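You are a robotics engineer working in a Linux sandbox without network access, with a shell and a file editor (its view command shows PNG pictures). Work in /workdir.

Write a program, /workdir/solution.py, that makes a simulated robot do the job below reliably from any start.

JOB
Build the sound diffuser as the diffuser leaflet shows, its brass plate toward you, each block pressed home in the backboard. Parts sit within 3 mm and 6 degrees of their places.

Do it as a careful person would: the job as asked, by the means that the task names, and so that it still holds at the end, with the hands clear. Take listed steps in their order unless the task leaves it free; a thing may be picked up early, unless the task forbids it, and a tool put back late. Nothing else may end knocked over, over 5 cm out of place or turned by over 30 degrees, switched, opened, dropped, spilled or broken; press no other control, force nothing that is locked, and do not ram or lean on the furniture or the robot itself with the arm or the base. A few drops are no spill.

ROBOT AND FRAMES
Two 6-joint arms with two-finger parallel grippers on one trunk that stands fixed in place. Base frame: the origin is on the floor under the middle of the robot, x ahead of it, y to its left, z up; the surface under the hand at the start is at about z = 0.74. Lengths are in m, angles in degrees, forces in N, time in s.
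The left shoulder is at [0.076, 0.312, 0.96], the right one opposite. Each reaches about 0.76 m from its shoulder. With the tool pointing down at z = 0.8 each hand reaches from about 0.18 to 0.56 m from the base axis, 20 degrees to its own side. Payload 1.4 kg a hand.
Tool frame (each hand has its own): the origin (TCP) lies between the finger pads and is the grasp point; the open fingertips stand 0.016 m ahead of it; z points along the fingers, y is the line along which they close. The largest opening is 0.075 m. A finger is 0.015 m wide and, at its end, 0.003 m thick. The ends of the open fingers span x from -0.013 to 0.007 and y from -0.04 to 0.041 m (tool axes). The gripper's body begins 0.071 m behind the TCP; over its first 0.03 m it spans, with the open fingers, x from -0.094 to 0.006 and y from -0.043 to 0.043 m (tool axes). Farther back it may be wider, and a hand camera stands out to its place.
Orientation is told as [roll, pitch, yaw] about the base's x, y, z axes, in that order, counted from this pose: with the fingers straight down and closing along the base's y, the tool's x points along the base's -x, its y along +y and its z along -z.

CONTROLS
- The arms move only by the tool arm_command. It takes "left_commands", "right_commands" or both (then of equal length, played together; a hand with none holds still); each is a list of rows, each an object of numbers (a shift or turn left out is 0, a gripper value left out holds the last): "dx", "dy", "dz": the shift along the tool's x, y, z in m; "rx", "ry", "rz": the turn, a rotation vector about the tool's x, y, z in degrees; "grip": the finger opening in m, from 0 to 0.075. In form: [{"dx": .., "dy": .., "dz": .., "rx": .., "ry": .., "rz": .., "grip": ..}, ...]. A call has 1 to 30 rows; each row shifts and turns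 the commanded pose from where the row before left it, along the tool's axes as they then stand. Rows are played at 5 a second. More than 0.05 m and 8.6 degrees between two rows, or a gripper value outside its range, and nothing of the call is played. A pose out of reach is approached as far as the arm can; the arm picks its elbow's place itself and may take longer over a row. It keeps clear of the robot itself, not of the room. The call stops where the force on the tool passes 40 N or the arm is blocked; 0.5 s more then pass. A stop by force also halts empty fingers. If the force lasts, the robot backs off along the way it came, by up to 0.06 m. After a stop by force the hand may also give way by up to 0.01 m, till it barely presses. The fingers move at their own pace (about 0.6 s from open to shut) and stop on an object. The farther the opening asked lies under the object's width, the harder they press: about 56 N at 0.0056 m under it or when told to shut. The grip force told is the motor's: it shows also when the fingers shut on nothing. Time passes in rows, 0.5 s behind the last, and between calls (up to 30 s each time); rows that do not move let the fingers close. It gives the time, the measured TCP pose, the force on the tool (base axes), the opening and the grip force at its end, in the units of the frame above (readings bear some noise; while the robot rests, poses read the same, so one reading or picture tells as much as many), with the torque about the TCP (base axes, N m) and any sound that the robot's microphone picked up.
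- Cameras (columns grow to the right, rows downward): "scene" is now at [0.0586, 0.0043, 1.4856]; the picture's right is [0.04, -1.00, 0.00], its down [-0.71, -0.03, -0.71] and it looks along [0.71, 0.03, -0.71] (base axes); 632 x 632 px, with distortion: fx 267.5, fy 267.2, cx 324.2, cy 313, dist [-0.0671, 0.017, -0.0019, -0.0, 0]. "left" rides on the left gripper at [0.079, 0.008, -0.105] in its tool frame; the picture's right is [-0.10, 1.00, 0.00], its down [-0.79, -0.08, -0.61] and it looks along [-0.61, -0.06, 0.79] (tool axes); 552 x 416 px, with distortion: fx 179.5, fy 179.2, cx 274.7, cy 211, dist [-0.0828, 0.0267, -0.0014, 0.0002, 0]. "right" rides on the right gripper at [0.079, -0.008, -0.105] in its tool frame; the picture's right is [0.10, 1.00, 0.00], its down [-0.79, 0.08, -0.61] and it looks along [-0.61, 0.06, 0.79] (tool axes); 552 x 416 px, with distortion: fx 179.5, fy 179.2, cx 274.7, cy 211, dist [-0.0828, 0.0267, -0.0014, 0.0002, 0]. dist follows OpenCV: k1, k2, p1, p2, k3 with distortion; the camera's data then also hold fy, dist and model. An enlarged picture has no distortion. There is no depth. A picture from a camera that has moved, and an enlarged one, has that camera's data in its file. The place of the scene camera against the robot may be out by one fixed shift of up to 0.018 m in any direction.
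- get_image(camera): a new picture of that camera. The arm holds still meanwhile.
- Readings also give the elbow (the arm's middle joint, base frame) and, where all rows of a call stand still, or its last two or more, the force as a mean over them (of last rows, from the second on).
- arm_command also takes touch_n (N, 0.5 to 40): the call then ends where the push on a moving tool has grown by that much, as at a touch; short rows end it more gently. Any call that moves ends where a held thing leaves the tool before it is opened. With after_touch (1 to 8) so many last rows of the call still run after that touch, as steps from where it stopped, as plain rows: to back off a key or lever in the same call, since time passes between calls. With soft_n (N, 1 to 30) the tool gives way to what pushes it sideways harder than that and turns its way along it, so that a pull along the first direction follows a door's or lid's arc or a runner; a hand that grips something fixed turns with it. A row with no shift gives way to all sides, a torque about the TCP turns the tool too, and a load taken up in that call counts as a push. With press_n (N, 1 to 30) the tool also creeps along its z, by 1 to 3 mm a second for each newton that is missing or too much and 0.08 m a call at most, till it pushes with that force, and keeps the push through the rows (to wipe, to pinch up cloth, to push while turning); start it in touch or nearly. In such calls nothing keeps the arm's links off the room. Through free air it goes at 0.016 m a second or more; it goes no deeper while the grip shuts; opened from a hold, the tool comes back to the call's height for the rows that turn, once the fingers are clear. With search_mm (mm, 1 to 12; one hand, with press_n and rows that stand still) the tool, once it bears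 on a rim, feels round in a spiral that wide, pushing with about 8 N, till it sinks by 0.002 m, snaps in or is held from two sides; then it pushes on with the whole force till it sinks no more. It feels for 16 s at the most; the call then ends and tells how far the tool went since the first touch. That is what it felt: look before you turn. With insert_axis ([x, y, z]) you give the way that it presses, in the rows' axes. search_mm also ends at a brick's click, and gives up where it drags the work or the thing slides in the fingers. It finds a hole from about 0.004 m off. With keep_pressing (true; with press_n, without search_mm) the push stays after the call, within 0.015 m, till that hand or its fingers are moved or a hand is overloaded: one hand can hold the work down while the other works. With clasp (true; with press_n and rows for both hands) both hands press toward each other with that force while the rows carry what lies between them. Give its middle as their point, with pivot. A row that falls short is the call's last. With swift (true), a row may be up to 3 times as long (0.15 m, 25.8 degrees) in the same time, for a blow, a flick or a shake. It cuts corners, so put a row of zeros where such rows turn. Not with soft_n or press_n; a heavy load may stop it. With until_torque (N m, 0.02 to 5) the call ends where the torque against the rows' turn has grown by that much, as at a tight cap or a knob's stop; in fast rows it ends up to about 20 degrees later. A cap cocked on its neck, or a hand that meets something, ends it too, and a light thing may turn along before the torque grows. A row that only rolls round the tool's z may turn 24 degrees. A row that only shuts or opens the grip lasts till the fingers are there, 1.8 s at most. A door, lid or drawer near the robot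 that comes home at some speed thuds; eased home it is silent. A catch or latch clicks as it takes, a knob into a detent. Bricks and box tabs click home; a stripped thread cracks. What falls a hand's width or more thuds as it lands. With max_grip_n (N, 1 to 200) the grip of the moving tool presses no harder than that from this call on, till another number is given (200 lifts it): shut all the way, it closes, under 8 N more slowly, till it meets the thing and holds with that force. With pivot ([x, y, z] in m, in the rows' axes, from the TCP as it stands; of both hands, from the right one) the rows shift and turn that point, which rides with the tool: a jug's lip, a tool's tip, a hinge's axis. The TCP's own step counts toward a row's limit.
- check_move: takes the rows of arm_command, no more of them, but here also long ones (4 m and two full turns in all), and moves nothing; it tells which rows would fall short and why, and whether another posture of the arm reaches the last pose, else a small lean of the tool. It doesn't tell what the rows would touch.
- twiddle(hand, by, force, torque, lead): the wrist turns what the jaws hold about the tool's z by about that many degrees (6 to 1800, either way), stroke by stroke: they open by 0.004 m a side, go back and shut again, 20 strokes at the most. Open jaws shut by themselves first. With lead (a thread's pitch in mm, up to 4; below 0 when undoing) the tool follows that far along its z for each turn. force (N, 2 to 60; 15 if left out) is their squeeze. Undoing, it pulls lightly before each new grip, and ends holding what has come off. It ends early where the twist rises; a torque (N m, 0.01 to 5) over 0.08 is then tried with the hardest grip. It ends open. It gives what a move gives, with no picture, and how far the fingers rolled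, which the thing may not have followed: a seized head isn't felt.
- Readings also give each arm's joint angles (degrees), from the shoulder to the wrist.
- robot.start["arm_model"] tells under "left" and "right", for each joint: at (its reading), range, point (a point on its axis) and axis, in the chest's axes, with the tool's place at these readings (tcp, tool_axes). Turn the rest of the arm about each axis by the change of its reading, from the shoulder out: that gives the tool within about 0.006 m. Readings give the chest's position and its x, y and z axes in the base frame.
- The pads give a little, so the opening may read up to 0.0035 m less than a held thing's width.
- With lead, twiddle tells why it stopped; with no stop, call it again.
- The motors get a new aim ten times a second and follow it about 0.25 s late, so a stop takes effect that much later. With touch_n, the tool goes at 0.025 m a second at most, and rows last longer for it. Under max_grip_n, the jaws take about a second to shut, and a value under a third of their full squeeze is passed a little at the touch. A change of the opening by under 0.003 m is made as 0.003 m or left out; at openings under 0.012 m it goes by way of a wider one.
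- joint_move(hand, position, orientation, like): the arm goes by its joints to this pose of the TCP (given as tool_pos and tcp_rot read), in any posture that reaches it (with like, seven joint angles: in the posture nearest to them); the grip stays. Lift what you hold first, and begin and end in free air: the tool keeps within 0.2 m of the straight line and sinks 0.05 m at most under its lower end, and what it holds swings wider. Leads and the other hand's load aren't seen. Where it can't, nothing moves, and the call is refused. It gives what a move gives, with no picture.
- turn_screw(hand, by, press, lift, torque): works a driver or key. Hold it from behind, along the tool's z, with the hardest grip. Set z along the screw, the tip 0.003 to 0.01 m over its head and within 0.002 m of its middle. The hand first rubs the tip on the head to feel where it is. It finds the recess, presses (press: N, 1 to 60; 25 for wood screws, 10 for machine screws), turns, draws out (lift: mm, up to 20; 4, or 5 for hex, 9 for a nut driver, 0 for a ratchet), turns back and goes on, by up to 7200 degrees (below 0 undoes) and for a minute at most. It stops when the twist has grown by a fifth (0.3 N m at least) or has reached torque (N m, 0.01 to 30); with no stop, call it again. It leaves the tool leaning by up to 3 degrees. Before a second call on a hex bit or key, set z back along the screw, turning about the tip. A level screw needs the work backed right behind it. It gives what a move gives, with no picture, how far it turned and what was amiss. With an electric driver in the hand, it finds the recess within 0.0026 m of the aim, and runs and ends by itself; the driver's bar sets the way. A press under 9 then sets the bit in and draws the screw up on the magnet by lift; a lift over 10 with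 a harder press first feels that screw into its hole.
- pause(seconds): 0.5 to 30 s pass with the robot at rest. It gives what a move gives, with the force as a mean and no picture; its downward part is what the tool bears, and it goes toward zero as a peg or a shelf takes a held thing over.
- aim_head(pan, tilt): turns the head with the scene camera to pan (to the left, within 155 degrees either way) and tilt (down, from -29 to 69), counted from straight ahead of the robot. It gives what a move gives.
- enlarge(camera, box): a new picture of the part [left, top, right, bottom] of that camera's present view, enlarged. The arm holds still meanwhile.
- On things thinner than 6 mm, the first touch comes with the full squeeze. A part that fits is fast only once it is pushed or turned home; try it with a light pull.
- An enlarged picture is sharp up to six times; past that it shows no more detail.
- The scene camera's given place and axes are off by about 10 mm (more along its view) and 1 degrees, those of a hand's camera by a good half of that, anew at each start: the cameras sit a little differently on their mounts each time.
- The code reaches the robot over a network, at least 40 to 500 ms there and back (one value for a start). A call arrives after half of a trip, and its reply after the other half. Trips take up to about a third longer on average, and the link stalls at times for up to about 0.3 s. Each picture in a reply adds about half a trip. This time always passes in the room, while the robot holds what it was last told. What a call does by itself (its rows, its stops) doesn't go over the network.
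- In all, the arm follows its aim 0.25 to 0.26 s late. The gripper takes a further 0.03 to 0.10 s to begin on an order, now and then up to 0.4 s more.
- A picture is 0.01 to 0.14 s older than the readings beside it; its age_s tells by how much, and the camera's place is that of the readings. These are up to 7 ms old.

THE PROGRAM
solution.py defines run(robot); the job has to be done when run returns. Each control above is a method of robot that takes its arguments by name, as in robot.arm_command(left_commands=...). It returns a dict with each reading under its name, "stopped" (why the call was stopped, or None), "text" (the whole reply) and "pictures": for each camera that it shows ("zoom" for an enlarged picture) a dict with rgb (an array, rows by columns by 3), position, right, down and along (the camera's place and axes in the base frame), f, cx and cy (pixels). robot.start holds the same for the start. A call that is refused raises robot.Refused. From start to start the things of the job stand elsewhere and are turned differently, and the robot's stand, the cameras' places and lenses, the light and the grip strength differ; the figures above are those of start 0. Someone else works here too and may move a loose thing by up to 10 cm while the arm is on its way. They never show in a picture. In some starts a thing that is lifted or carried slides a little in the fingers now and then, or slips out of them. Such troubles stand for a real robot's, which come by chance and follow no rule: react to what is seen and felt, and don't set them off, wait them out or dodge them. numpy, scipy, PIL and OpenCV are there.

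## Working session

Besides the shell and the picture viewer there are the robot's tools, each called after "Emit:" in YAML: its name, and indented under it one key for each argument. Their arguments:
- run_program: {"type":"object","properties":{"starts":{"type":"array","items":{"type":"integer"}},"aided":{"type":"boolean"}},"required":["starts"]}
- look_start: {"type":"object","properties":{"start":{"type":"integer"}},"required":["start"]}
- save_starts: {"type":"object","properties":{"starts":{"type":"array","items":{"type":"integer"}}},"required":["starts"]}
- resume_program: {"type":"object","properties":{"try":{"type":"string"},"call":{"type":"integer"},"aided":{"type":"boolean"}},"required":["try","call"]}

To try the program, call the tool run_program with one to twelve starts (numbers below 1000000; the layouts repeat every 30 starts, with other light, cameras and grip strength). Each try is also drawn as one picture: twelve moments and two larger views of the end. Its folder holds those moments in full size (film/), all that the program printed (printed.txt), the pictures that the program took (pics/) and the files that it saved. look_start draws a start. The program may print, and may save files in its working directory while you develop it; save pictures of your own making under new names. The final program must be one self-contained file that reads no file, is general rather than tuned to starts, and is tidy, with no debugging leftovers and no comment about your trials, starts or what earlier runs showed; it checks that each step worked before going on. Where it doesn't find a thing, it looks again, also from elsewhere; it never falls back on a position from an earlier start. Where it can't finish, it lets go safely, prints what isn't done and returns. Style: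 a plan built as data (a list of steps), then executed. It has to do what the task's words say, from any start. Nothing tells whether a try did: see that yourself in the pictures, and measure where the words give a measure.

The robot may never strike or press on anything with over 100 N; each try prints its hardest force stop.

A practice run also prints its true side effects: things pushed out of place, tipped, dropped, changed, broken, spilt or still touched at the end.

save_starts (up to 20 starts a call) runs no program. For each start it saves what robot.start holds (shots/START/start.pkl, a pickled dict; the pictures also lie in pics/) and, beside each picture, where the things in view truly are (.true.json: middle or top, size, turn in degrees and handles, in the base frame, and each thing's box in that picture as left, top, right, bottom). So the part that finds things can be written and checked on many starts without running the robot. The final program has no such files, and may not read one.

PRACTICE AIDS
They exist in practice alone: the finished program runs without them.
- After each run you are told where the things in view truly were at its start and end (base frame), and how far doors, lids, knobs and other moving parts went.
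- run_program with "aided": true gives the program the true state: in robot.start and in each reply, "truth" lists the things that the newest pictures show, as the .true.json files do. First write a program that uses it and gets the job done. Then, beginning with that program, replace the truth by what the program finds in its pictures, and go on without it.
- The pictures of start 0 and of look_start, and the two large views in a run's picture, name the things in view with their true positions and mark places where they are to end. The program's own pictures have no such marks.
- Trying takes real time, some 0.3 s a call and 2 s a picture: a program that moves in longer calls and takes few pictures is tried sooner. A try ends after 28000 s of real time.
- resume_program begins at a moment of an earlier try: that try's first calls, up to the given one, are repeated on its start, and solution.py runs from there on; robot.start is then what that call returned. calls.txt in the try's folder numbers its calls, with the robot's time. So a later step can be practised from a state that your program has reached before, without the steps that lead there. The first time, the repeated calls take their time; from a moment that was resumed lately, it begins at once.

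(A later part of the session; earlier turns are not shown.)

```bash
cd /workdir; cat dev/p5_arm.py; cat dev/tail.py
```

```text
# ---------------------------------------------------------------- the arms

JOINTS = [0, 1, 3, 4, 5, 6]
ELBOW = 2
STIFFNESS = np.array([80, 80, 80, 10, 10, 10.0])
# How far friction makes each joint trail its aim, on the way up and on the way down.
LAG = np.radians([[0.31, 1.27, 0.82, 0.98, 0.65, 0.61], [0.31, 1.43, 1.21, 0.93, 0.55, 0.56]])
# At the shoulder and the elbow it grows with their load, by this share for each m of lever beyond the usual one.
LAG_GROWTH, USUAL_LEVERS = np.array([[0, 1.5, 2.0, 0, 0, 0], [0, 0.5, 0.33, 0, 0, 0]])
HAND_BOX = [110, 45, 440, 294]
TIP_BOX = [185, 135, 365, 271]
REST = {"dz": 0.0}
MOST_ROWS = 30
SHOULDERS_FRONT = 0.12


def leaning(position, tilt, yaw=0.0):
    """A tool pose with the fingers pointing down and, by tilt degrees, away from the robot."""
    return Pose(turn(yaw * Z) @ turn(-np.radians(tilt) * Y) @ FINGERS_DOWN, np.array(position, float))


class Kinematics:
    """An arm's joints. Each method works on many postures or poses at once."""

    def __init__(self, model, chest):
        self.rest = np.radians(model["at"])[JOINTS]
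        self.limits = np.radians(model["range"])[JOINTS]
        self.points = np.array(model["point"])[JOINTS] + chest
        self.axes = np.array(model["axis"])[JOINTS]
        self.axes /= np.linalg.norm(self.axes, axis=1, keepdims=True)
        self.crosses = np.cross(np.eye(3), self.axes[:, None])
        self.tool = Pose(Rotation.from_matrix(np.array(model["tool_axes"]).T).as_matrix(), model["tcp"] + chest)

    def forward(self, angles):
        """The tool's axes, its position and its Jacobian."""
        change = (angles - self.rest)[..., None, None]
        turns = np.eye(3) + np.sin(change) * self.crosses + (1 - np.cos(change)) * (self.crosses @ self.crosses)
        R, p = np.tile(np.eye(3), (len(angles), 1, 1)), np.zeros((len(angles), 3))
        axes, points = np.zeros((2, len(angles), len(JOINTS), 3))
        for joint, (axis, point) in enumerate(zip(self.axes, self.points)):
            axes[:, joint], points[:, joint] = R @ axis, R @ point + p
            R = R @ turns[:, joint]
            p = points[:, joint] - R @ point
        p = R @ self.tool.p + p
        return R @ self.tool.R, p, np.concatenate([np.cross(axes, p[:, None] - points), axes], 2).transpose(0, 2, 1)

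    def pose(self, angles):
        R, p, _ = self.forward(angles[None])
        return Pose(R[0], p[0])

    def inverse(self, poses, seed=np.radians([15.0, 45, 70, 40, 90, 15])):
        """Joint angles for the poses, and whether they reach them."""
        wanted_R, wanted_p = np.array([pose.R for pose in poses]), np.array([pose.p for pose in poses])
        angles, scale = np.tile(seed, (len(poses), 1)), np.array([1, 1, 1, 0.2, 0.2, 0.2])
        for _ in range(25):
            R, p, jacobian = self.forward(angles)
            miss = np.c_[wanted_p - p, turn_vector(wanted_R @ R.transpose(0, 2, 1))] * scale
            reached = np.linalg.norm(miss, axis=1) < 5e-6
            if reached.all():
                break
            slope = (jacobian * scale[:, None]).transpose(0, 2, 1)
            step = np.linalg.solve(slope @ slope.transpose(0, 2, 1) + 2e-6 * np.eye(6), slope @ miss[..., None])[..., 0]
            angles = np.clip(angles + step / np.maximum(np.abs(step).max(axis=1, keepdims=True) / 0.3, 1),
                             *self.limits.T)
        return angles, reached


class Calibration:
    """What an arm's readings are off by: an offset of each joint, and a twist against the head camera's places."""

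    SPREADS = np.r_[np.radians([0.8, 0.8, 0.8, 3, 2.5, 2.5]), 0.012, 0.01, 0.003, np.radians([0.1, 0.1, 0.4])]
    NOISE = np.r_[0.002, 0.002, 0.002, np.radians([0.4, 0.4, 0.4])]

    def __init__(self, kinematics):
        self.kinematics, self.twist, self.doubt = copy.copy(kinematics), np.zeros(6), np.diag(self.SPREADS ** 2)

    def learn(self, angles, tool):
        """Takes in that the tool was seen at this pose with the joints read at these angles, unless that is absurd."""
        slope = np.c_[self.kinematics.forward(angles[None])[2][0], np.eye(6)]
        miss = self.kinematics.pose(angles).nudged(self.twist).twist_to(tool)
        weights = np.linalg.inv(slope @ self.doubt @ slope.T + np.diag(self.NOISE ** 2))
        if miss @ weights @ miss < 80:
            gain = self.doubt @ slope.T @ weights
            self.doubt = self.doubt - gain @ slope @ self.doubt + np.diag((0.01 * self.SPREADS) ** 2)
            self.kinematics.rest = self.kinematics.rest - gain[:6] @ miss
            self.twist = self.twist + gain[6:] @ miss

    def postures(self, poses):
        return self.kinematics.inverse([pose.nudged(-self.twist) for pose in poses])


class Arm:
    """Moves one tool to true poses: it allows for the joints' friction and for what the readings are off by."""

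    def __init__(self, link, hand):
        self.link, self.hand, self.side = link, hand, 1 if hand == "left" else -1
        start = link.robot.start
        self.kinematics = Kinematics(start["arm_model"][hand], np.array(start["chest position"]))
        self.calibration = Calibration(self.kinematics)
        self.angles, self.error = self.angles_at(self.read), np.zeros(6)
        self.aim, self.aim_checks = self.read, np.full(len(JOINTS), 4.0)
        self.given_mount = self.read.inverse() @ camera_pose(start["pictures"][hand])
        self.mount = self.given_mount
        self.held = None
        self.free = True

    def reading(self, name):
        return np.array(self.link.readings[f"{self.hand}_{name}"], float)

    @property
    def read(self):
        angles = Rotation.from_euler("xyz", self.reading("tcp_rot"), degrees=True)
        return Pose(angles.as_matrix() @ FINGERS_DOWN, self.reading("tool_pos"))

    def angles_at(self, read):
        return self.kinematics.inverse([read], np.radians(self.reading("joint angles"))[JOINTS])[0][0]

    @property
    def tool(self):
        return self.calibration.kinematics.pose(self.angles).nudged(self.error)

    @property
    def gap(self):
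        return float(self.reading("finger_gap"))

    @property
    def grips_block(self):
        return abs(self.gap - SIDE) < 0.005 and self.reading("finger_force") > 10

    def load(self, tool=None):
        """The held block where it is, or would be with the tool at that pose."""
        return Block(self.held.kind, (tool or self.tool) @ self.held.pose)

    def note_sighting(self, tool):
        if self.free:
            self.calibration.learn(self.angles, tool)
        self.error = self.calibration.kinematics.pose(self.angles).twist_to(tool)

    def forget_sighting(self):
        self.error = self.calibration.twist

    def strain(self, poses):
        """How hard each pose is to reach: 0 with the elbow well bent, infinite out of reach or at the shoulders."""
        angles, reached = self.calibration.postures(poses)
        points = gripper_points(OPEN, self.side)
        reached &= [pose.p[0] + (points @ pose.R[0]).min() > SHOULDERS_FRONT for pose in poses]
        room = np.degrees(np.minimum(angles - self.kinematics.limits[:, 0], self.kinematics.limits[:, 1] - angles))
        bend = np.degrees(angles[:, ELBOW])
        return np.where(reached & (room.min(axis=1) > 6) & (bend > 36), (np.maximum(68 - bend, 0) / 16) ** 2, np.inf)

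    def reaches(self, poses):
        return self.calibration.postures(poses)[1].all()

    def rows_to(self, angles, step):
        """The rows that take the aim to the pose that belongs to these joint angles."""
        twist = self.aim.twist_to(self.kinematics.pose(angles))
        count = int(max(np.linalg.norm(twist[:3]) / step, np.linalg.norm(twist[3:]) / np.radians(7.0))) + 1
        rows = []
        for _ in range(count):
            local = np.r_[twist[:3] @ self.aim.R, np.degrees(twist[3:] @ self.aim.R)] / count
            rows.append(dict(zip(("dx", "dy", "dz", "rx", "ry", "rz"), local.tolist())))
            self.aim = self.aim.nudged(twist / count)
        return rows

    def move(self, *poses, step=0.03, rests=1, grip=None, free=True):
        """Goes through the poses in straight lines; each joint is led by its lag and by what the load bends it.

        A move in free air also shows where the motors truly aim; any other may end in touch. One without a rest
        at its end need not quite reach its pose.
        """
        if free and not self.free:
            self.forget_sighting()
        self.free = free
        angles, limits = self.angles, self.kinematics.limits.T + np.radians([[1], [-1]])
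        aimed = self.kinematics.inverse([self.aim], angles)[0][0]
        postures, reached = self.calibration.kinematics.inverse([pose.nudged(-self.error) for pose in poses], angles)
        if rests and not reached[-1]:
            raise Trouble(f"the {self.hand} arm does not reach {poses[-1].p.round(3)}")
        weight = WEIGHT_PER_HEIGHT * (self.held.height + TENON / 2) if self.held else 0
        rows = []
        for wanted, levers in zip(postures, self.kinematics.forward(postures)[2][:, 2]):
            bend = weight * levers / STIFFNESS
            lead = np.where(wanted > angles, LAG[0], -LAG[1]) * (1 + LAG_GROWTH * (np.abs(levers) - USUAL_LEVERS))
            moving = np.abs(wanted - angles) > np.radians([0.03, 0.08, 0.08, 0.08, 0.08, 0.15])
            aimed = np.clip(bend + np.where(moving, wanted + lead, angles + 0.6 * (aimed - bend - angles)), *limits)
            rows += self.rows_to(aimed, step)
            angles = wanted
        if grip is not None:
            rows[0]["grip"] = grip
        self.link.play(self, rows + [REST] * rests)
        miss = self.kinematics.pose(wanted).twist_to(self.read)
        if free and (np.linalg.norm(miss[:3]) > 0.02 or np.linalg.norm(miss[3:]) > np.radians(7)):
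            if not self.aim_checks.any():
                self.aim = self.kinematics.pose(aimed + self.angles - wanted)
            self.aim_checks = np.zeros(len(JOINTS))
            raise Trouble(f"the {self.hand} hand ended far from where it was sent")
        if free and rests:
            self.aim_checks = np.minimum(self.aim_checks + moving, 10)
            trusted = np.radians(0.4 + 2 / np.maximum(self.aim_checks, 1) ** 2)
            miss = np.clip(self.angles - wanted, -trusted, trusted)
            self.aim = self.kinematics.pose(aimed + moving * miss / (self.aim_checks + 0.2))

    def push(self, point, *forces, step=0.015, rests=1):
        """Bears on what it touches at the point with each force in turn, by aiming the soft joints beyond it."""
        self.free = False
        jacobian = self.kinematics.forward(self.angles[None])[2][0]
        rows = []
        for force in forces:
            bend = jacobian.T @ np.r_[force, np.cross(point - self.tool.p, force)] / STIFFNESS
            lead = LAG.mean(axis=0) * np.tanh(bend / np.radians(0.3)) + (LAG[0] - LAG[1]) / 2
            rows += self.rows_to(self.angles + bend + lead, step)
        self.link.play(self, rows + [REST] * rests, may_stall=True)

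    def relax(self):
        self.push(self.tool.p, np.zeros(3), step=0.03, rests=0)

    def set_grip(self, gap):
        self.link.play(self, [{"grip": gap}])

    def view(self, box=HAND_BOX):
        picture = self.link.picture(self.hand, box)
        self.angles = self.angles_at(camera_pose(picture) @ self.given_mount.inverse())
        return View(picture, self.tool, self.mount)


class Link:
    """The robot with its two arms, its newest readings, and whether it has heard a block snap home."""

    def __init__(self, robot):
        self.robot, self.readings, self.snapped = robot, robot.start, False
        self.arms = [Arm(self, "left"), Arm(self, "right")]

    def call(self, control, **arguments):
        try:
            reply = getattr(self.robot, control)(**arguments)
        except self.robot.Refused as refusal:
            raise Trouble(f"the robot refused {control}: {refusal}") from refusal
        self.snapped |= "snap" in reply["text"]
        return reply

    def picture(self, camera, box):
        return self.call("enlarge", camera=camera, box=box)["pictures"]["zoom"]

    def play(self, arm, rows, may_stall=False):
        """Plays the rows. After a stop both arms aim at about where they are; after a pose out of reach, this one."""
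        for first in range(0, len(rows), MOST_ROWS):
            self.readings = self.call("arm_command", **{arm.hand + "_commands": rows[first:first + MOST_ROWS]})
            arm.angles = arm.angles_at(arm.read)
            halt = self.readings["stopped"] or "out of reach" in self.readings["text"] and "sent out of reach"
            if halt:
                for each in self.arms if self.readings["stopped"] else [arm]:
                    each.aim = each.read
                arm.aim_checks = np.zeros(len(JOINTS))
            if arm.held and not arm.grips_block:
                raise Trouble(f"the {arm.held.name} has slipped out of the {arm.hand} hand")
            if halt and may_stall:
                return
            if halt:
                raise Trouble(f"the {arm.hand} arm was {halt.split(';')[0]}")


import pickle, time, traceback
_L = open('log.txt', 'w'); _P = []; _N = [0]; _T = [0.0]; _TRUTH = [None]
def _log(*a):
    _L.write(f'[{_N[0]:4d} {_T[0]:6.1f}] ' + ' '.join(str(np.round(x, 1)) if isinstance(x, np.ndarray) else str(x) for x in a) + '\n'); _L.flush()
_HOME = np.array([(.45,.22),(.61,-.29),(.53,-.215),(.51,.295),(.45,-.215),(.45,.145),(.53,.22),(.53,.145),(.51,-.365),(.45,-.29),(.61,.145),(.61,.22),(.61,-.215),(.53,-.29)])
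_SEEN = []; _B = [np.array([.52, -.035])]
def _odd(truth):
    j = _JOB[0]
    for t in truth:
        c = np.array(t.get('centre', [9, 9, 9]))
        if 'backboard' in t['name'] and np.linalg.norm(c[:2] - _B[0]) > .003:
            _B[0] = c[:2]; _log('ODD', t['name'], t['centre'], t['yaw'])
        if 'block' not in t['name']: continue
        if np.linalg.norm(_HOME - c[:2], axis=1).min() < .002 and t['tilt'] < 3: continue
        if any(a.held and np.linalg.norm(a.read.p - c) < .075 and t['name'].startswith(a.held.kind) for a in j.arms): continue
        if abs(c[0] - _B[0][0]) < .06 and abs(c[1] - _B[0][1]) < .1 and t['tilt'] < 3 and t['foot_top_z'][0] < .763: continue
        if any(np.linalg.norm(c - s) < .002 for s in _SEEN): continue
        _SEEN.append(c); _log('ODD', t['name'], t['centre'], 'yaw', t['yaw'], 'tilt', t['tilt'])
class _Rec:
    def __init__(s, r): s._r = r; s.start = r.start; s.Refused = r.Refused
    def __getattr__(s, name):
        def call(**kw):
            out = getattr(s._r, name)(**kw); _N[0] += 1; _T[0] = out.get('time_s', _T[0])
            if out.get('truth') and name == 'enlarge': _TRUTH[0] = out['truth']; _odd(out['truth'])
            heard = [l for l in out['text'].split('\n') if 'heard' in l]
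            if 'out of reach' in out['text']: _log('   !! OUT OF REACH', [l for l in out['text'].split('\n') if 'out of reach' in l][0][:200])
            if heard or out.get('stopped'): _log('   !!', name, heard, (out.get('stopped') or '').replace(' (left hand)', '').replace(' (right hand)', '')[:60])
            return out
        return call
def _wrap(cls, name, before=None, after=None):
    f = getattr(cls, name)
    def g(*a, **k):
        if before: before(*a, **k)
        t = time.process_time()
        r = f(*a, **k)
        if after: after(r, time.process_time() - t, *a, **k)
        return r
    setattr(cls, name, g)
_JOB = [None]
def _held(arm):
    if not arm.held: return ''
    j = _JOB[0].scene; b = arm.load(); loc = j.board.pose.inverse() @ b.pose
    off = min((loc.p - cell_offset(c) for c in j.design), key=lambda v: np.linalg.norm(v[:2]))
    return f'held off {np.round(off*1e3,1)} rot {np.round(np.degrees(turn_vector(loc.R)),1)} tcp-in-block {np.round(arm.held.pose.inverse().p*1e3,1)}'
_wrap(Arm, 'move', after=lambda r, dt, arm, *p, **k: _log('  move', arm.hand, len(p), 'to', p[-1].p * 1e3, 'miss', (arm.tool.p - p[-1].p) * 1e3, 'F', arm.reading('force'), 'gap', arm.gap, _held(arm)))
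_wrap(Arm, 'push', after=lambda r, dt, arm, p, *f, **k: _log('  push', len(f), np.array(f[-1]), 'F', arm.reading('force'), 'T', arm.reading('ft_torque') * 10, _held(arm)))
_wrap(Arm, 'set_grip', after=lambda r, dt, arm, g: _log('  grip', g, arm.gap, arm.reading('finger_force'), 'F', arm.reading('force')))
_M = []
def _before_move(arm, *p, **k): arm._b = arm.angles
def _after_move(r, dt, arm, *p, **k):
    _M.append(dict(n=_N[0], hand=arm.hand, before=arm._b, after=arm.angles, aimed=arm.kinematics.inverse([arm.aim], arm.angles)[0][0], held=arm.held and arm.held.kind, count=len(p), miss=arm.tool.p - p[-1].p, **k))
_wrap(Arm, 'move', _before_move, _after_move)
_R = [None]
_wrap(Scene, 'match', after=lambda r, dt, *a: _R.__setitem__(0, r))
_lh = locate_held
def locate_held(view, held, solids):
    pose, sup = _lh(view, held, solids); d = held.pose.twist_to(pose)
    if sup < .7 or np.linalg.norm(pose.inverse().p - held.pose.inverse().p) > .004 or np.linalg.norm(d[3:]) > .07: _log('    LOAD', round(sup, 2), 'tib change', (pose.inverse().p - held.pose.inverse().p) * 1e3, np.degrees(d[3:]))
    return pose, sup
def _after_look(r, dt, scene, arm, *a, **k):
    r, _R[0] = _R[0] or {}, None
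    _log('  look', arm.hand, f'{dt:.1f}s sup {support_of(list(r.values())):.2f} n {sum(c for c,_ in r.values())} err', arm.error[:3] * 1e3, np.degrees(arm.error[3:]), 'low', [(b.name, c, round(s, 2)) for b, (c, s) in r.items() if c > 5 and s < .55], _held(arm))
_wrap(Scene, 'look', after=_after_look)
def _b(b): return (b.kind[0], *np.round(b.pose.p * 1e3).astype(int).tolist(), round(np.degrees(b.pose.yaw))) if b.pose.R[2, 2] > .999 else (b.kind[0], 'FALLEN', np.round(b.middle * 1e3).astype(int).tolist(), np.round(b.pose.R[:, 2], 2).tolist())
def _t(t): return f'yaw {np.degrees(t.yaw):.0f} slant {np.degrees(np.arccos(-t.R[2, 2])):.0f} z {np.round(t.R[:, 2], 2).tolist()}'
def _take(r): return (r.arm.hand, _b(r.block), _t(r.pose @ r.grip), 'tib', r.grip.p * 1e3, 'open', r.opening, f'cost {r.cost:.1f}', 'near', r.near and round(r.near, 2)) if r else ('none',)
_wrap(Planner, 'next_take', after=lambda r, dt, job, *a: _log('choose', a, f'{dt:.1f}s', *_take(r)))
_wrap(Planner, 'place_for', after=lambda r, dt, job, arm, near: _log('place_for', f'{dt:.1f}s', _b(Block(arm.held.kind, r.rest)), _t(r.release @ arm.held.pose.inverse()), f'cost {r.cost:.1f}'))
_wrap(Scene, 'survey', after=lambda r, dt, s: _log('survey', f'{dt:.1f}s', 'board', s.board.pose.p * 1e3, round(np.degrees(s.board.pose.yaw), 1), [_b(b) for b in s.loose], 'lacking', dict(s.lacking())))
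_wrap(Scene, 'examine', before=lambda s, *a: setattr(s, '_m', len(s.loose) - 1), after=lambda r, dt, s, arm, b: _log('examine', f'{dt:.1f}s', _b(b), 'FAINT' * b.faint, '->', [_b(x) for x in s.loose[s._m:]], 'KEPT' * (b in s.loose)))
_wrap(Scene, 'find_loose', before=lambda s, *a, **k: setattr(s, '_n', len(s.loose)), after=lambda r, dt, s, *a, **k: _log(' find_loose', f'{dt:.1f}s', [_b(b) for b in s.loose[s._n:]]))
_wrap(Job, 'put_down', after=lambda r, dt, j, *a: _log('put at', _b(j.scene.loose[-1])))
_ea = edge_agreement
def _check(scene):
    global edge_agreement
    def ea(view, block, solids):
        e = _ea(view, block, solids); _log('  check', _b(block), len(e), round(float(e.mean()), 2) if len(e) else None); return e
    edge_agreement = ea
_wrap(Scene, 'check_diffuser', before=_check)
for _n in ('pick', 'lower', 'press', 'regroup', 'calibrate', 'put_down', 'drag', 'set_right', 'search_by_hand', 'give_up'):
    if hasattr(Job, _n): _wrap(Job, _n, before=lambda job, *a, _n=_n: _log(_n))
def _state():
    j = _JOB[0].scene
    return dict(n=_N[0], board=(j.board.pose.R, j.board.pose.p), tray=(j.tray.pose.R, j.tray.pose.p), seated=dict(j.board.seated), design=j.design, reference=j.reference, leaflet=j.leaflet.pose.p,
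                loose=[(b.kind, b.pose.R, b.pose.p) for b in j.loose], truth=_TRUTH[0], head_error=j.head.error)
_view = Arm.view
def _view2(arm, box=HAND_BOX):
    view = _view(arm, box); read = arm.kinematics.pose(arm.angles)
    if box is not HAND_BOX: return view
    _P.append(dict(_state(), hand=arm.hand, f=view.f, centre=view.centre, read=(read.R, read.p), error=arm.error, mount=(arm.mount.R, arm.mount.p), gap=arm.gap,
                   held=arm.held and (arm.held.kind, arm.held.pose.R, arm.held.pose.p), rig=(view.rig.R, view.rig.p)))
    return view
Arm.view = _view2
_wrap(Job, '__init__', after=lambda r, dt, job, robot: _JOB.__setitem__(0, job))
_print = print
def print(*a):
    _print(*a); _log('PRINT', *a)
_MAIN = [run]
def run(robot):
    try:
        _MAIN[0](_Rec(robot))
    except Exception:
        _log(traceback.format_exc()); raise
    finally:
        pickle.dump(_P, open('looks.pkl', 'wb')); pickle.dump(_M, open('moves.pkl', 'wb'))
```

```bash
cd /workdir; grep -n "PRINT\|!!\|choose\|ODD\|survey\|regroup" runs/042_start108/log.txt | cut -c1-260
```

```text
4:[   7    5.3] survey 6.7s board [527.  -47.2 772. ] -0.0 [('t', 458, -304, 762, -5), ('e', 539, 210, 762, 4), ('e', 617, 209, 762, 1), ('t', 538, -303, 762, 82), ('e', 518, -379, 762, 5), ('m', 458, 135, 762, 8), ('m', 616, -227, 762, 81), ('s', 538, 135, 76
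16:[  17   27.3] choose ('short', (0, 1)) 0.3s left ('s', 457, 209, 762, -1) yaw -1 slant 35 z [0.57, -0.01, -0.82] tib [-5.  0. 23.] open 0.052 cost 2.1 near None
35:[  33   58.6]    !! arm_command ['heard: snap'] 
39:[  35   60.5] choose ('short', (1, 3)) 0.2s left ('s', 620, 133, 762, -5) yaw -5 slant 35 z [0.57, -0.05, -0.82] tib [-5.  0. 23.] open 0.052 cost 5.5 near None
66:[  59  101.6]    !! arm_command ['heard: snap'] 
70:[  61  103.7] choose ('short', (2, 0)) 0.2s left ('s', 539, 133, 762, 1) yaw 1 slant 20 z [0.34, 0.01, -0.94] tib [-5.  0. 23.] open 0.052 cost 3.3 near None
89:[  77  130.4]    !! arm_command ['heard: snap'] 
93:[  79  132.6] choose ('short', (2, 4)) 0.1s right ('s', 457, -228, 762, 0) yaw -0 slant 20 z [0.34, -0.0, -0.94] tib [-5.  0. 23.] open 0.052 cost 1.8 near None
116:[  99  160.3]    !! arm_command ['heard: snap'] 
120:[ 101  162.4] choose ('medium', (0, 3)) 0.3s right ('m', 616, -229, 762, 83) yaw -7 slant 30 z [0.5, -0.06, -0.87] tib [-5.  0. 40.] open 0.052 cost 0.1 near None
142:[ 120  187.2]    !! arm_command ['heard: snap'] 
146:[ 122  189.4] choose ('medium', (1, 0)) 0.2s left ('m', 461, 133, 762, 7) yaw 7 slant 20 z [0.34, 0.04, -0.94] tib [-5.  0. 40.] open 0.052 cost -0.9 near None
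169:[ 142  219.0]    !! arm_command ['heard: snap'] 
173:[ 144  221.2] choose ('medium', (2, 2)) 0.1s right ('m', 537, -229, 762, -3) yaw -3 slant 20 z [0.34, -0.02, -0.94] tib [-5.  0. 40.] open 0.052 cost -1.0 near None
185:[ 154  238.6]    !! arm_command [] stopped in row 6: the held thing left the tool; the commande
186:[ 154  238.6] PRINT Seat the medium block of row 3, column 3: the medium block has slipped out of the right hand
187:[ 154  238.6] regroup
191:[ 159  243.1] survey 3.7s board [525.1 -46.4 772. ] 0.6 [('t', 456, -302, 762, -5), ('e', 541, 207, 762, 5), ('e', 621, 207, 762, 1), ('t', 536, -304, 762, 83), ('e', 515, -379, 762, 6), ('t', 616, -304, 762, -5), ('t', 523, 283, 762, 1), ('m', 'FALLEN', [
197:[ 161  250.3] choose ('medium', (2, 2)) 17.4s right ('t', 537, -302, 762, 83) yaw -7 slant 25 z [0.42, -0.05, -0.91] tib [-3.  -0.  68.8] open 0.055999999999999994 cost 1.3 near -0.45
217:[ 175  288.3] choose ('medium', (2, 2)) 11.4s right ('t', 617, -303, 762, -4) yaw -4 slant 35 z [0.57, -0.04, -0.82] tib [-4.  -0.  68.2] open 0.055999999999999994 cost 2.9 near -0.45
237:[ 189  321.4] choose ('medium', (2, 2)) 5.4s right ('m', 'FALLEN', [608, -218, 775], [0.0, -0.0, -1.0]) yaw 43 slant 55 z [0.6, 0.56, -0.57] tib [ 5.7  0.  21. ] open 0.055999999999999994 cost 17.1 near -0.05
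259:[ 205  363.2] choose ('medium', (2, 2)) 4.1s left ('m', 'FALLEN', [366, -43, 760], [-1.0, 0.01, -0.0]) yaw -0 slant 45 z [0.71, -0.0, -0.71] tib [ 4.9 -0.  42.4] open 0.055999999999999994 cost 6.0 near -0.05
263:[ 208  372.6]    !! OUT OF REACH left hand out of reach, approached as far as the arm can: row 4 (row 4: the arm would meet the robot's body; short by 0.005 m and 0.0 degrees)
264:[ 208  372.6] PRINT Seat the medium block of row 3, column 3: the left arm was sent out of reach
265:[ 208  372.6] regroup
268:[ 211  377.7] survey 0.2s board [525.1 -46.5 772. ] 0.6 [('t', 458, -303, 762, -5), ('e', 539, 208, 762, 3), ('e', 618, 208, 762, 1), ('e', 517, -377, 762, 7), ('t', 520, 284, 762, 1), ('t', 369, -462, 752, 1), ('t', 369, -342, 752, 1), ('m', 'FALLEN', [36
270:[ 211  377.7] choose ('medium', (2, 2)) 4.7s right ('m', 'FALLEN', [366, -43, 760], [-1.0, 0.01, -0.0]) yaw -0 slant 45 z [0.71, -0.0, -0.71] tib [ 4.9  0.  17.4] open 0.055999999999999994 cost 7.9 near -0.05
291:[ 226  409.7] choose ('medium', (2, 2)) 0.1s right ('m', 369, -102, 752, -90) yaw 0 slant 20 z [0.34, 0.0, -0.94] tib [-5.  0. 40.] open 0.052 cost -1.0 near None
312:[ 244  433.0]    !! arm_command ['heard: snap'] 
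316:[ 246  435.1] choose ('tall', (0, 0)) 0.4s left ('t', 518, 285, 762, 1) yaw 1 slant 30 z [0.5, 0.0, -0.87] tib [-5.  0. 65.] open 0.052 cost 0.2 near None
343:[ 270  470.2]    !! arm_command ['heard: snap'] 
347:[ 272  472.3] choose ('tall', (0, 4)) 0.3s right ('t', 369, -462, 752, 1) yaw 1 slant 30 z [0.5, 0.01, -0.87] tib [-5.  0. 73.] open 0.052 cost 0.9 near None
374:[ 296  504.9]    !! arm_command ['heard: snap'] 
378:[ 298  506.9] choose ('tall', (2, 1)) 0.2s right ('t', 369, -342, 752, 0) yaw 0 slant 30 z [0.5, 0.0, -0.87] tib [-5.  0. 73.] open 0.052 cost 0.8 near None
404:[ 321  536.9]    !! arm_command ['heard: snap'] 
408:[ 323  539.0] choose ('tall', (2, 3)) 0.1s right ('t', 458, -302, 762, -4) yaw -4 slant 20 z [0.34, -0.02, -0.94] tib [-5.  0. 73.] open 0.052 cost 0.8 near None
437:[ 349  571.6]    !! arm_command ['heard: snap'] 
441:[ 351  573.8] choose ('extra tall', (0, 2)) 0.3s left ('e', 538, 209, 762, 6) yaw 6 slant 40 z [0.64, 0.06, -0.77] tib [-5.  0. 90.] open 0.052 cost 4.5 near None
460:[ 368  597.8] PRINT Seat the extra tall block of row 1, column 3: the left hand ended far from where it was sent
461:[ 368  597.8] regroup
462:[ 370  599.2] PRINT Seat the extra tall block of row 1, column 3: the left hand ended far from where it was sent
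463:[ 370  599.2] regroup
464:[ 372  606.1] PRINT Seat the extra tall block of row 1, column 3: the left hand ended far from where it was sent
465:[ 372  606.1] regroup
467:[ 375  607.7] survey 0.2s board [525.5 -46.2 772. ] 0.6 [('e', 617, 207, 762, 2), ('e', 518, -378, 762, 6)] lacking {}
474:[ 380  617.7] PRINT Seat the extra tall block of row 1, column 3: the left hand's picture does not show the things where they were
475:[ 380  617.7] regroup
478:[ 384  627.0] survey 0.2s board [525.5 -46.2 772. ] 0.6 [('e', 618, 207, 762, 2), ('e', 518, -378, 762, 6)] lacking {}
498:[ 401  652.9]    !! arm_command ['heard: snap'] 
502:[ 403  655.1] choose ('extra tall', (1, 1)) 0.2s left ('e', 618, 208, 762, 2) yaw 2 slant 35 z [0.57, 0.02, -0.82] tib [-5.  0. 90.] open 0.052 cost 1.8 near None
537:[ 435  697.8]    !! arm_command ['heard: snap'] 
541:[ 437  699.9] choose ('extra tall', (1, 4)) 0.1s right ('e', 518, -378, 762, 6) yaw 6 slant 25 z [0.42, 0.04, -0.91] tib [-5.  0. 90.] open 0.052 cost -0.6 near None
573:[ 466  742.4]    !! arm_command ['heard: snap'] 
593:[ 471  749.0] PRINT The diffuser is built.
```

```bash
cd /workdir; cat dev/p7_c_job.py
```

```text
# ---------------------------------------------------------------- the job

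TRIES = 12
# Forces that work a tenon into its socket. They cancel out sideways, so that the backboard stays where it is.
STIR = np.array([[-3, 0, -5], [0, 3, -5], [3, 0, -5], [0, -3, -5], [-3, 0, -5], [3, 0, -5], [0, 0, -3.0]])
PRESS_FORCES = (20, 25, 30)
# The extra room that is left under a carried block, in case it slides down in the fingers.
SAG = 0.014


class Job:
    def __init__(self, robot):
        self.link = Link(robot)
        self.arms, self.scene = self.link.arms, Scene(self.link)
        self.planner = Planner(self.scene)
        self.pressed = Counter()

    @property
    def board(self):
        return self.scene.board

    # ------------------------------------------------------------ moving and looking about

    def travel(self, arm, goal, grip=None):
        """Takes the tool over everything to a pose above the goal, by the highest of the routes that it reaches."""
        if abs(goal.yaw - arm.tool.yaw) > np.radians(150):
            self.park(arm)
        gripper = gripper_points(round(max(arm.gap, grip or 0), 3), arm.side)
        ways = [(gripper, OVER_ALL, 0.04), (gripper, 0.0, 0.025)]
        if arm.held:
            load, up = block_points(arm.held), arm.tool.R[2]
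            ways = [(np.vstack([gripper, load, load - sag * up]), 0.0, 0.025) for sag in (SAG, SAG / 2, 0)]
        relief = Relief(self.scene.obstacles(), CLEAR)
        for points, lowest, step in ways:
            poses = route(arm.tool, goal, points, relief, lowest)
            if arm.reaches(poses[1:]) and np.isfinite(arm.strain(poses[-1:])).all():
                break
        if not arm.reaches(poses[-1:]):
            raise Trouble(f"the {arm.hand} hand has no way to {goal.p.round(3)}")
        if poses[0].p[2] > arm.tool.p[2] + 0.004:
            arm.move(poses[0], step=0.025, rests=0)
        arm.forget_sighting()
        arm.move(*poses[1:], step=step, grip=grip)

    def park(self, arm):
        """Takes the hand out of the head's view and the other hand's way; with a block it stays low."""
        goal = leaning([0.30, 0.40 * arm.side, TABLE_Z + 0.05 + arm.held.height if arm.held else 1.0], 25)
        if np.linalg.norm(arm.tool.p - goal.p) > 0.03:
            self.travel(arm, goal)

    def park_other(self, arm):
        self.park(self.arms[arm is self.arms[0]])

    def clear_view(self):
        for arm in sorted(self.arms, key=lambda arm: abs(arm.tool.p[1])):
            self.park(arm)

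    def calibrate(self, arm):
        """Finds how the camera sits on the hand and what the hand's readings are off by."""
        front = self.scene.tray.pose.p[0] - TRAY[0] / 2
        for aside in (0.22, 0.1, 0.42):
            self.travel(arm, leaning([front - 0.15, aside * arm.side, OVER_ALL], 0), grip=0.075)
            arm.mount = arm.given_mount
            mount = mount_from_fingertips(arm.view(TIP_BOX), arm.gap)
            if mount:
                arm.mount = mount
                self.travel(arm, leaning([front - 0.05, self.board.pose.p[1] + 0.17 * arm.side, OVER_ALL + 0.03], 10))
                self.scene.look(arm, target=self.board, wide=True)
                return self.park(arm)
        raise Trouble(f"the {arm.hand} fingertips were not found in the hand's picture")

    def search_by_hand(self):
        """Looks with the hands' cameras, behind the backboard and beside it, for blocks that the head does not see."""
        for arm in self.arms:
            for ahead, aside, tilt, yaw in ((-0.02, 0.27, 15, -55), (-0.1, 0.3, 5, 0)):
                if self.scene.lacking() and not arm.held:
                    position = self.board.pose.apply([ahead, aside * arm.side, 0.19])
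                    self.travel(arm, leaning(position, tilt, np.radians(yaw) * arm.side))
                    self.scene.find_loose([self.scene.look(arm)])
            self.park(arm)

    # ------------------------------------------------------------ taking a block and letting it go

    def examine_new_blocks(self):
        """Takes a close look at each block that has fallen or been moved."""
        for block in [block for block in self.scene.loose if not block.examined]:
            viewpoint = self.planner.viewpoint(block)
            if viewpoint:
                self.park_other(viewpoint.arm)
                with self.planner.attempt(viewpoint.tool):
                    self.travel(viewpoint.arm, viewpoint.tool, grip=WIDE_OPEN)
                    self.scene.examine(viewpoint.arm, block)

    def pick(self, take):
        arm, block, grip = take.arm, take.block, take.grip
        block.pose = take.pose
        clear = block.corners()[:, 2].max() - take.tool.p[2] + 0.026
        self.park_other(arm)
        self.travel(arm, take.tool.shifted((clear + 0.022) * Z), grip=take.opening)
        for height, step in ((clear, 0.02), (0.001, 0.01)):
            self.scene.look(arm, target=block)
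            arm.move((block.pose @ grip).shifted(height * Z), step=step)
        goal, miss = block.pose @ grip, np.zeros(3)
        for _ in range(3):
            before, miss = miss, arm.tool.p - goal.p
            if abs(miss[2] - 0.0005) < 0.003 and np.abs(miss).max() < 0.004:
                break
            overshot = miss @ before < 0
            arm.move(goal.shifted(0.5 * overshot * miss), step=0.006)
        if np.linalg.norm(arm.tool.p - goal.p) < 0.008:
            arm.set_grip(0.0)
        if not arm.grips_block:
            block.doubted = True
            raise Trouble(f"the fingers did not get hold of the {block.name}")
        self.scene.loose.remove(block)
        arm.held, self.link.snapped = Block(block.kind, squared_up(arm.tool.inverse() @ block.pose)), False

    def release(self, arm, opening=OPEN):
        arm.held = None
        arm.set_grip(opening)

    def put_down(self, arm, near):
        """Puts the held block on a free spot of the table, which is chosen anew if it turns in the fingers."""
        self.park_other(arm)
        for _ in range(3):
            place, before = self.planner.place_for(arm, near), arm.held.pose
            tool = place.release @ before.inverse()
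            with self.planner.attempt(tool):
                self.travel(arm, tool.shifted(0.025 * Z))
            self.scene.check_load(arm, arm.view())
            if np.all(np.abs(before.twist_to(arm.held.pose)) < np.repeat([0.004, np.radians(3)], 3)):
                break
        tool = place.release @ arm.held.pose.inverse()
        arm.move(tool.shifted(0.01 * Z), step=0.01)
        arm.move(tool.shifted(-0.003 * Z), step=0.004, free=False)
        block = Block(arm.held.kind, place.rest)
        block.put_down = True
        self.scene.loose.append(block)
        self.release(arm, OPEN + 0.008)

    def fetch(self, kind, cell):
        """Gives the arm that holds a block for the cell. First it sets right what has fallen or is in the way."""
        for arm in self.arms:
            if arm.held and self.planner.grip_serves(arm, cell):
                return arm
            if arm.held:
                self.put_down(arm, self.board.seat(cell).p[1] if arm.held.kind == kind else 0.45 * arm.side)
        for _ in range(TRIES):
            self.examine_new_blocks()
            take = self.planner.next_take(kind, cell)
            if not take:
                break
            with self.planner.attempt(take.tool):
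                self.pick(take)
            if take.near is None:
                return take.arm
            self.put_down(take.arm, take.near)
        raise Trouble(f"no hand can bring any {kind} block to its socket")

    # ------------------------------------------------------------ seating a block

    def gates(self, cell):
        """The heights over the seat at which the block must be well aligned, each with the best offset there.

        These are the tops of the neighbours, and last the socket's rim. A push of the leaning tool drives the block
        outward, so the tenon is brought down on the near side of its socket.
        """
        tops = {(row - cell[0], column - cell[1], 0): HEIGHTS[kind] for (row, column), kind in self.board.seated.items()
                if max(abs(row - cell[0]), abs(column - cell[1])) == 1}
        gates = []
        for top in sorted(set(tops.values()), reverse=True):
            steps = np.array([step for step in tops if tops[step] == top])
            beside = steps[np.abs(steps).sum(axis=1) == 1]
            away = np.where(beside.any(axis=0), beside.sum(axis=0), 0.5 * np.sign(steps.sum(axis=0)))
            gates.append((top, 0.0012 * away - 0.0005 * X))
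        return gates + [(TENON, -0.0013 * X)]

    def off_seat(self, arm, cell):
        return self.board.seat(cell).inverse().apply(arm.load().pose.p)

    def lower(self, arm, cell):
        """Brings the held block down between its neighbours until its tenon is in the socket.

        Where it is off its line or held up, it is lifted a little and brought down anew, wider of what held it.
        """
        def tool_for(offset):
            return self.board.seat(cell) @ Pose(np.eye(3), offset) @ arm.held.pose.inverse()

        def passed(top):
            return top - (0.0045 if top == TENON else 0.003)

        if np.all(np.abs(self.off_seat(arm, cell)) < 0.005):
            return
        gates, expected = self.gates(cell), np.inf
        self.park_other(arm)
        self.travel(arm, tool_for((gates[0][0] + 0.02) * Z))
        for _ in range(12 + 4 * len(gates)):
            if self.link.snapped:
                return
            self.scene.look(arm, target=self.board)
            here = self.off_seat(arm, cell)
            ahead = [(top, aside) for top, aside in gates if here[2] > passed(top)]
            if not ahead:
                return
            if not self.planner.grip_serves(arm, cell):
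                self.put_down(arm, self.board.seat(cell).p[1])
                raise Trouble("the block had slid too far in the fingers and was put down")
            top, aside = ahead[0]
            over, miss, held_up = here[2] - top, np.abs(here - aside)[:2].max(), here[2] > expected
            if held_up and top != TENON:
                aside[:] = np.clip(1.5 * aside, -0.003, 0.003)
            if held_up or over < 0.010 and miss > (0.003 if over > 0.0015 else 0.002):
                level = here[2] if over > 0.010 else top
                arm.move(arm.tool.shifted((level + 0.016 - here[2]) * Z), step=0.01)
                arm.move(tool_for(aside + (level + 0.005) * Z), step=0.008)
                expected = np.inf
            elif over > 0.010:
                level, step = (top + 0.022, 0.015) if over > 0.035 else (top + 0.005, 0.01)
                arm.move(tool_for(aside + level * Z), step=step)
                expected = level + 0.007
            else:
                arm.move(tool_for(aside + (top - 0.008) * Z), step=0.004, free=False)
                if top == TENON and self.off_seat(arm, cell)[2] > top - 0.005:
                    arm.push(arm.load().pose.p, *STIR)
                expected = passed(top)
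        raise Trouble(f"the {arm.held.name} did not go into its socket")

    def press(self, arm):
        """Pushes the block down, a little harder each time, until it is heard to snap home."""
        way = 0.12 * unit((arm.tool.p - arm.kinematics.points[0]) * [1, 1, 0]) - Z
        for force in PRESS_FORCES:
            arm.push(arm.load().pose.p, *np.outer([force, force, force, 4], way), step=0.022, rests=0)
            if self.link.snapped:
                break
        arm.relax()

    def seat(self, kind, cell):
        """Seats a block. One that gives no snap is let go, found anew and pressed again; then it must be home."""
        if cell in self.board.seated:
            return
        arm = self.fetch(kind, cell)
        try:
            self.lower(arm, cell)
            self.press(arm)
            self.pressed[cell] += 1
        finally:
            home = arm.held and (self.link.snapped or self.pressed[cell] > 2)
            if home and np.abs(self.off_seat(arm, cell)[:2]).max() < PITCH / 2:
                self.board.seated[cell] = kind
                self.release(arm)
        if arm.held:
            self.scene.loose.append(arm.load())
            self.scene.loose[-1].doubted = True
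            self.release(arm)
            raise Trouble(f"the {kind} block did not snap home")

    # ------------------------------------------------------------ working through a plan

    def check_hands(self):
        """Looks how each held block lies in the fingers, and opens each hand that has no proper hold of one."""
        for arm in self.arms:
            if not arm.grips_block:
                arm.held = None
            if arm.held:
                self.scene.check_load(arm, arm.view())
            elif arm.gap < OPEN - 0.003 or arm.reading("finger_force") > 5:
                self.release(arm, np.clip(arm.gap + 0.012, OPEN, 0.075))

    def regroup(self):
        """After a trouble: draws back and looks at everything again."""
        self.check_hands()
        self.clear_view()
        if self.board:
            self.scene.survey()
            self.search_by_hand()
            self.scene.add_faint_finds()

    def give_up(self):
        """Puts down what the hands hold and moves them clear, as far as that can be done."""
        for _ in range(3):
            try:
                self.check_hands()
                for arm in self.arms:
                    if arm.held:
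                        self.put_down(arm, arm.tool.p[1])
                return self.clear_view()
            except Trouble as trouble:
                print(f"Let go: {trouble}")

    def work_through(self, steps):
        """Does the steps in their order, each until it works; gives those that are left undone."""
        for index, step in enumerate(steps):
            for attempt in range(TRIES):
                try:
                    if attempt:
                        self.regroup()
                    step.action(*step.arguments)
                    break
                except Trouble as trouble:
                    print(f"{step.name}: {trouble}")
            else:
                return steps[index:]
        return []


@dataclass
class Step:
    name: str
    action: object
    arguments: tuple = ()


def preparation(job):
    return [Step("Move the hands out of view", job.clear_view),
            Step("Read the leaflet", job.scene.read_leaflet),
            Step("Find the backboard and the blocks", job.scene.survey),
            *(Step(f"Calibrate the {arm.hand} hand", job.calibrate, (arm,)) for arm in job.arms),
            Step("Look for hidden blocks", job.search_by_hand)]


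def assembly(job):
    """The leaflet's steps: kind by kind from the shortest up, and within a kind from the back row forward."""
    design = job.scene.design
    return [*(Step(f"Seat the {kind} block of row {cell[0] + 1}, column {cell[1] + 1}", job.seat, (kind, cell))
              for kind in HEIGHTS for cell in sorted(design) if design[cell] == kind),
            Step("Move the hands clear", job.clear_view),
            Step("Check the diffuser", job.scene.check_diffuser)]


def run(robot):
    job = Job(robot)
    undone = job.work_through(preparation(job))
    undone = undone + assembly(job) if undone else job.work_through(assembly(job))
    if undone:
        job.give_up()
        print("Not done:", "; ".join(step.name for step in undone))
    else:
        print("The diffuser is built.")
```

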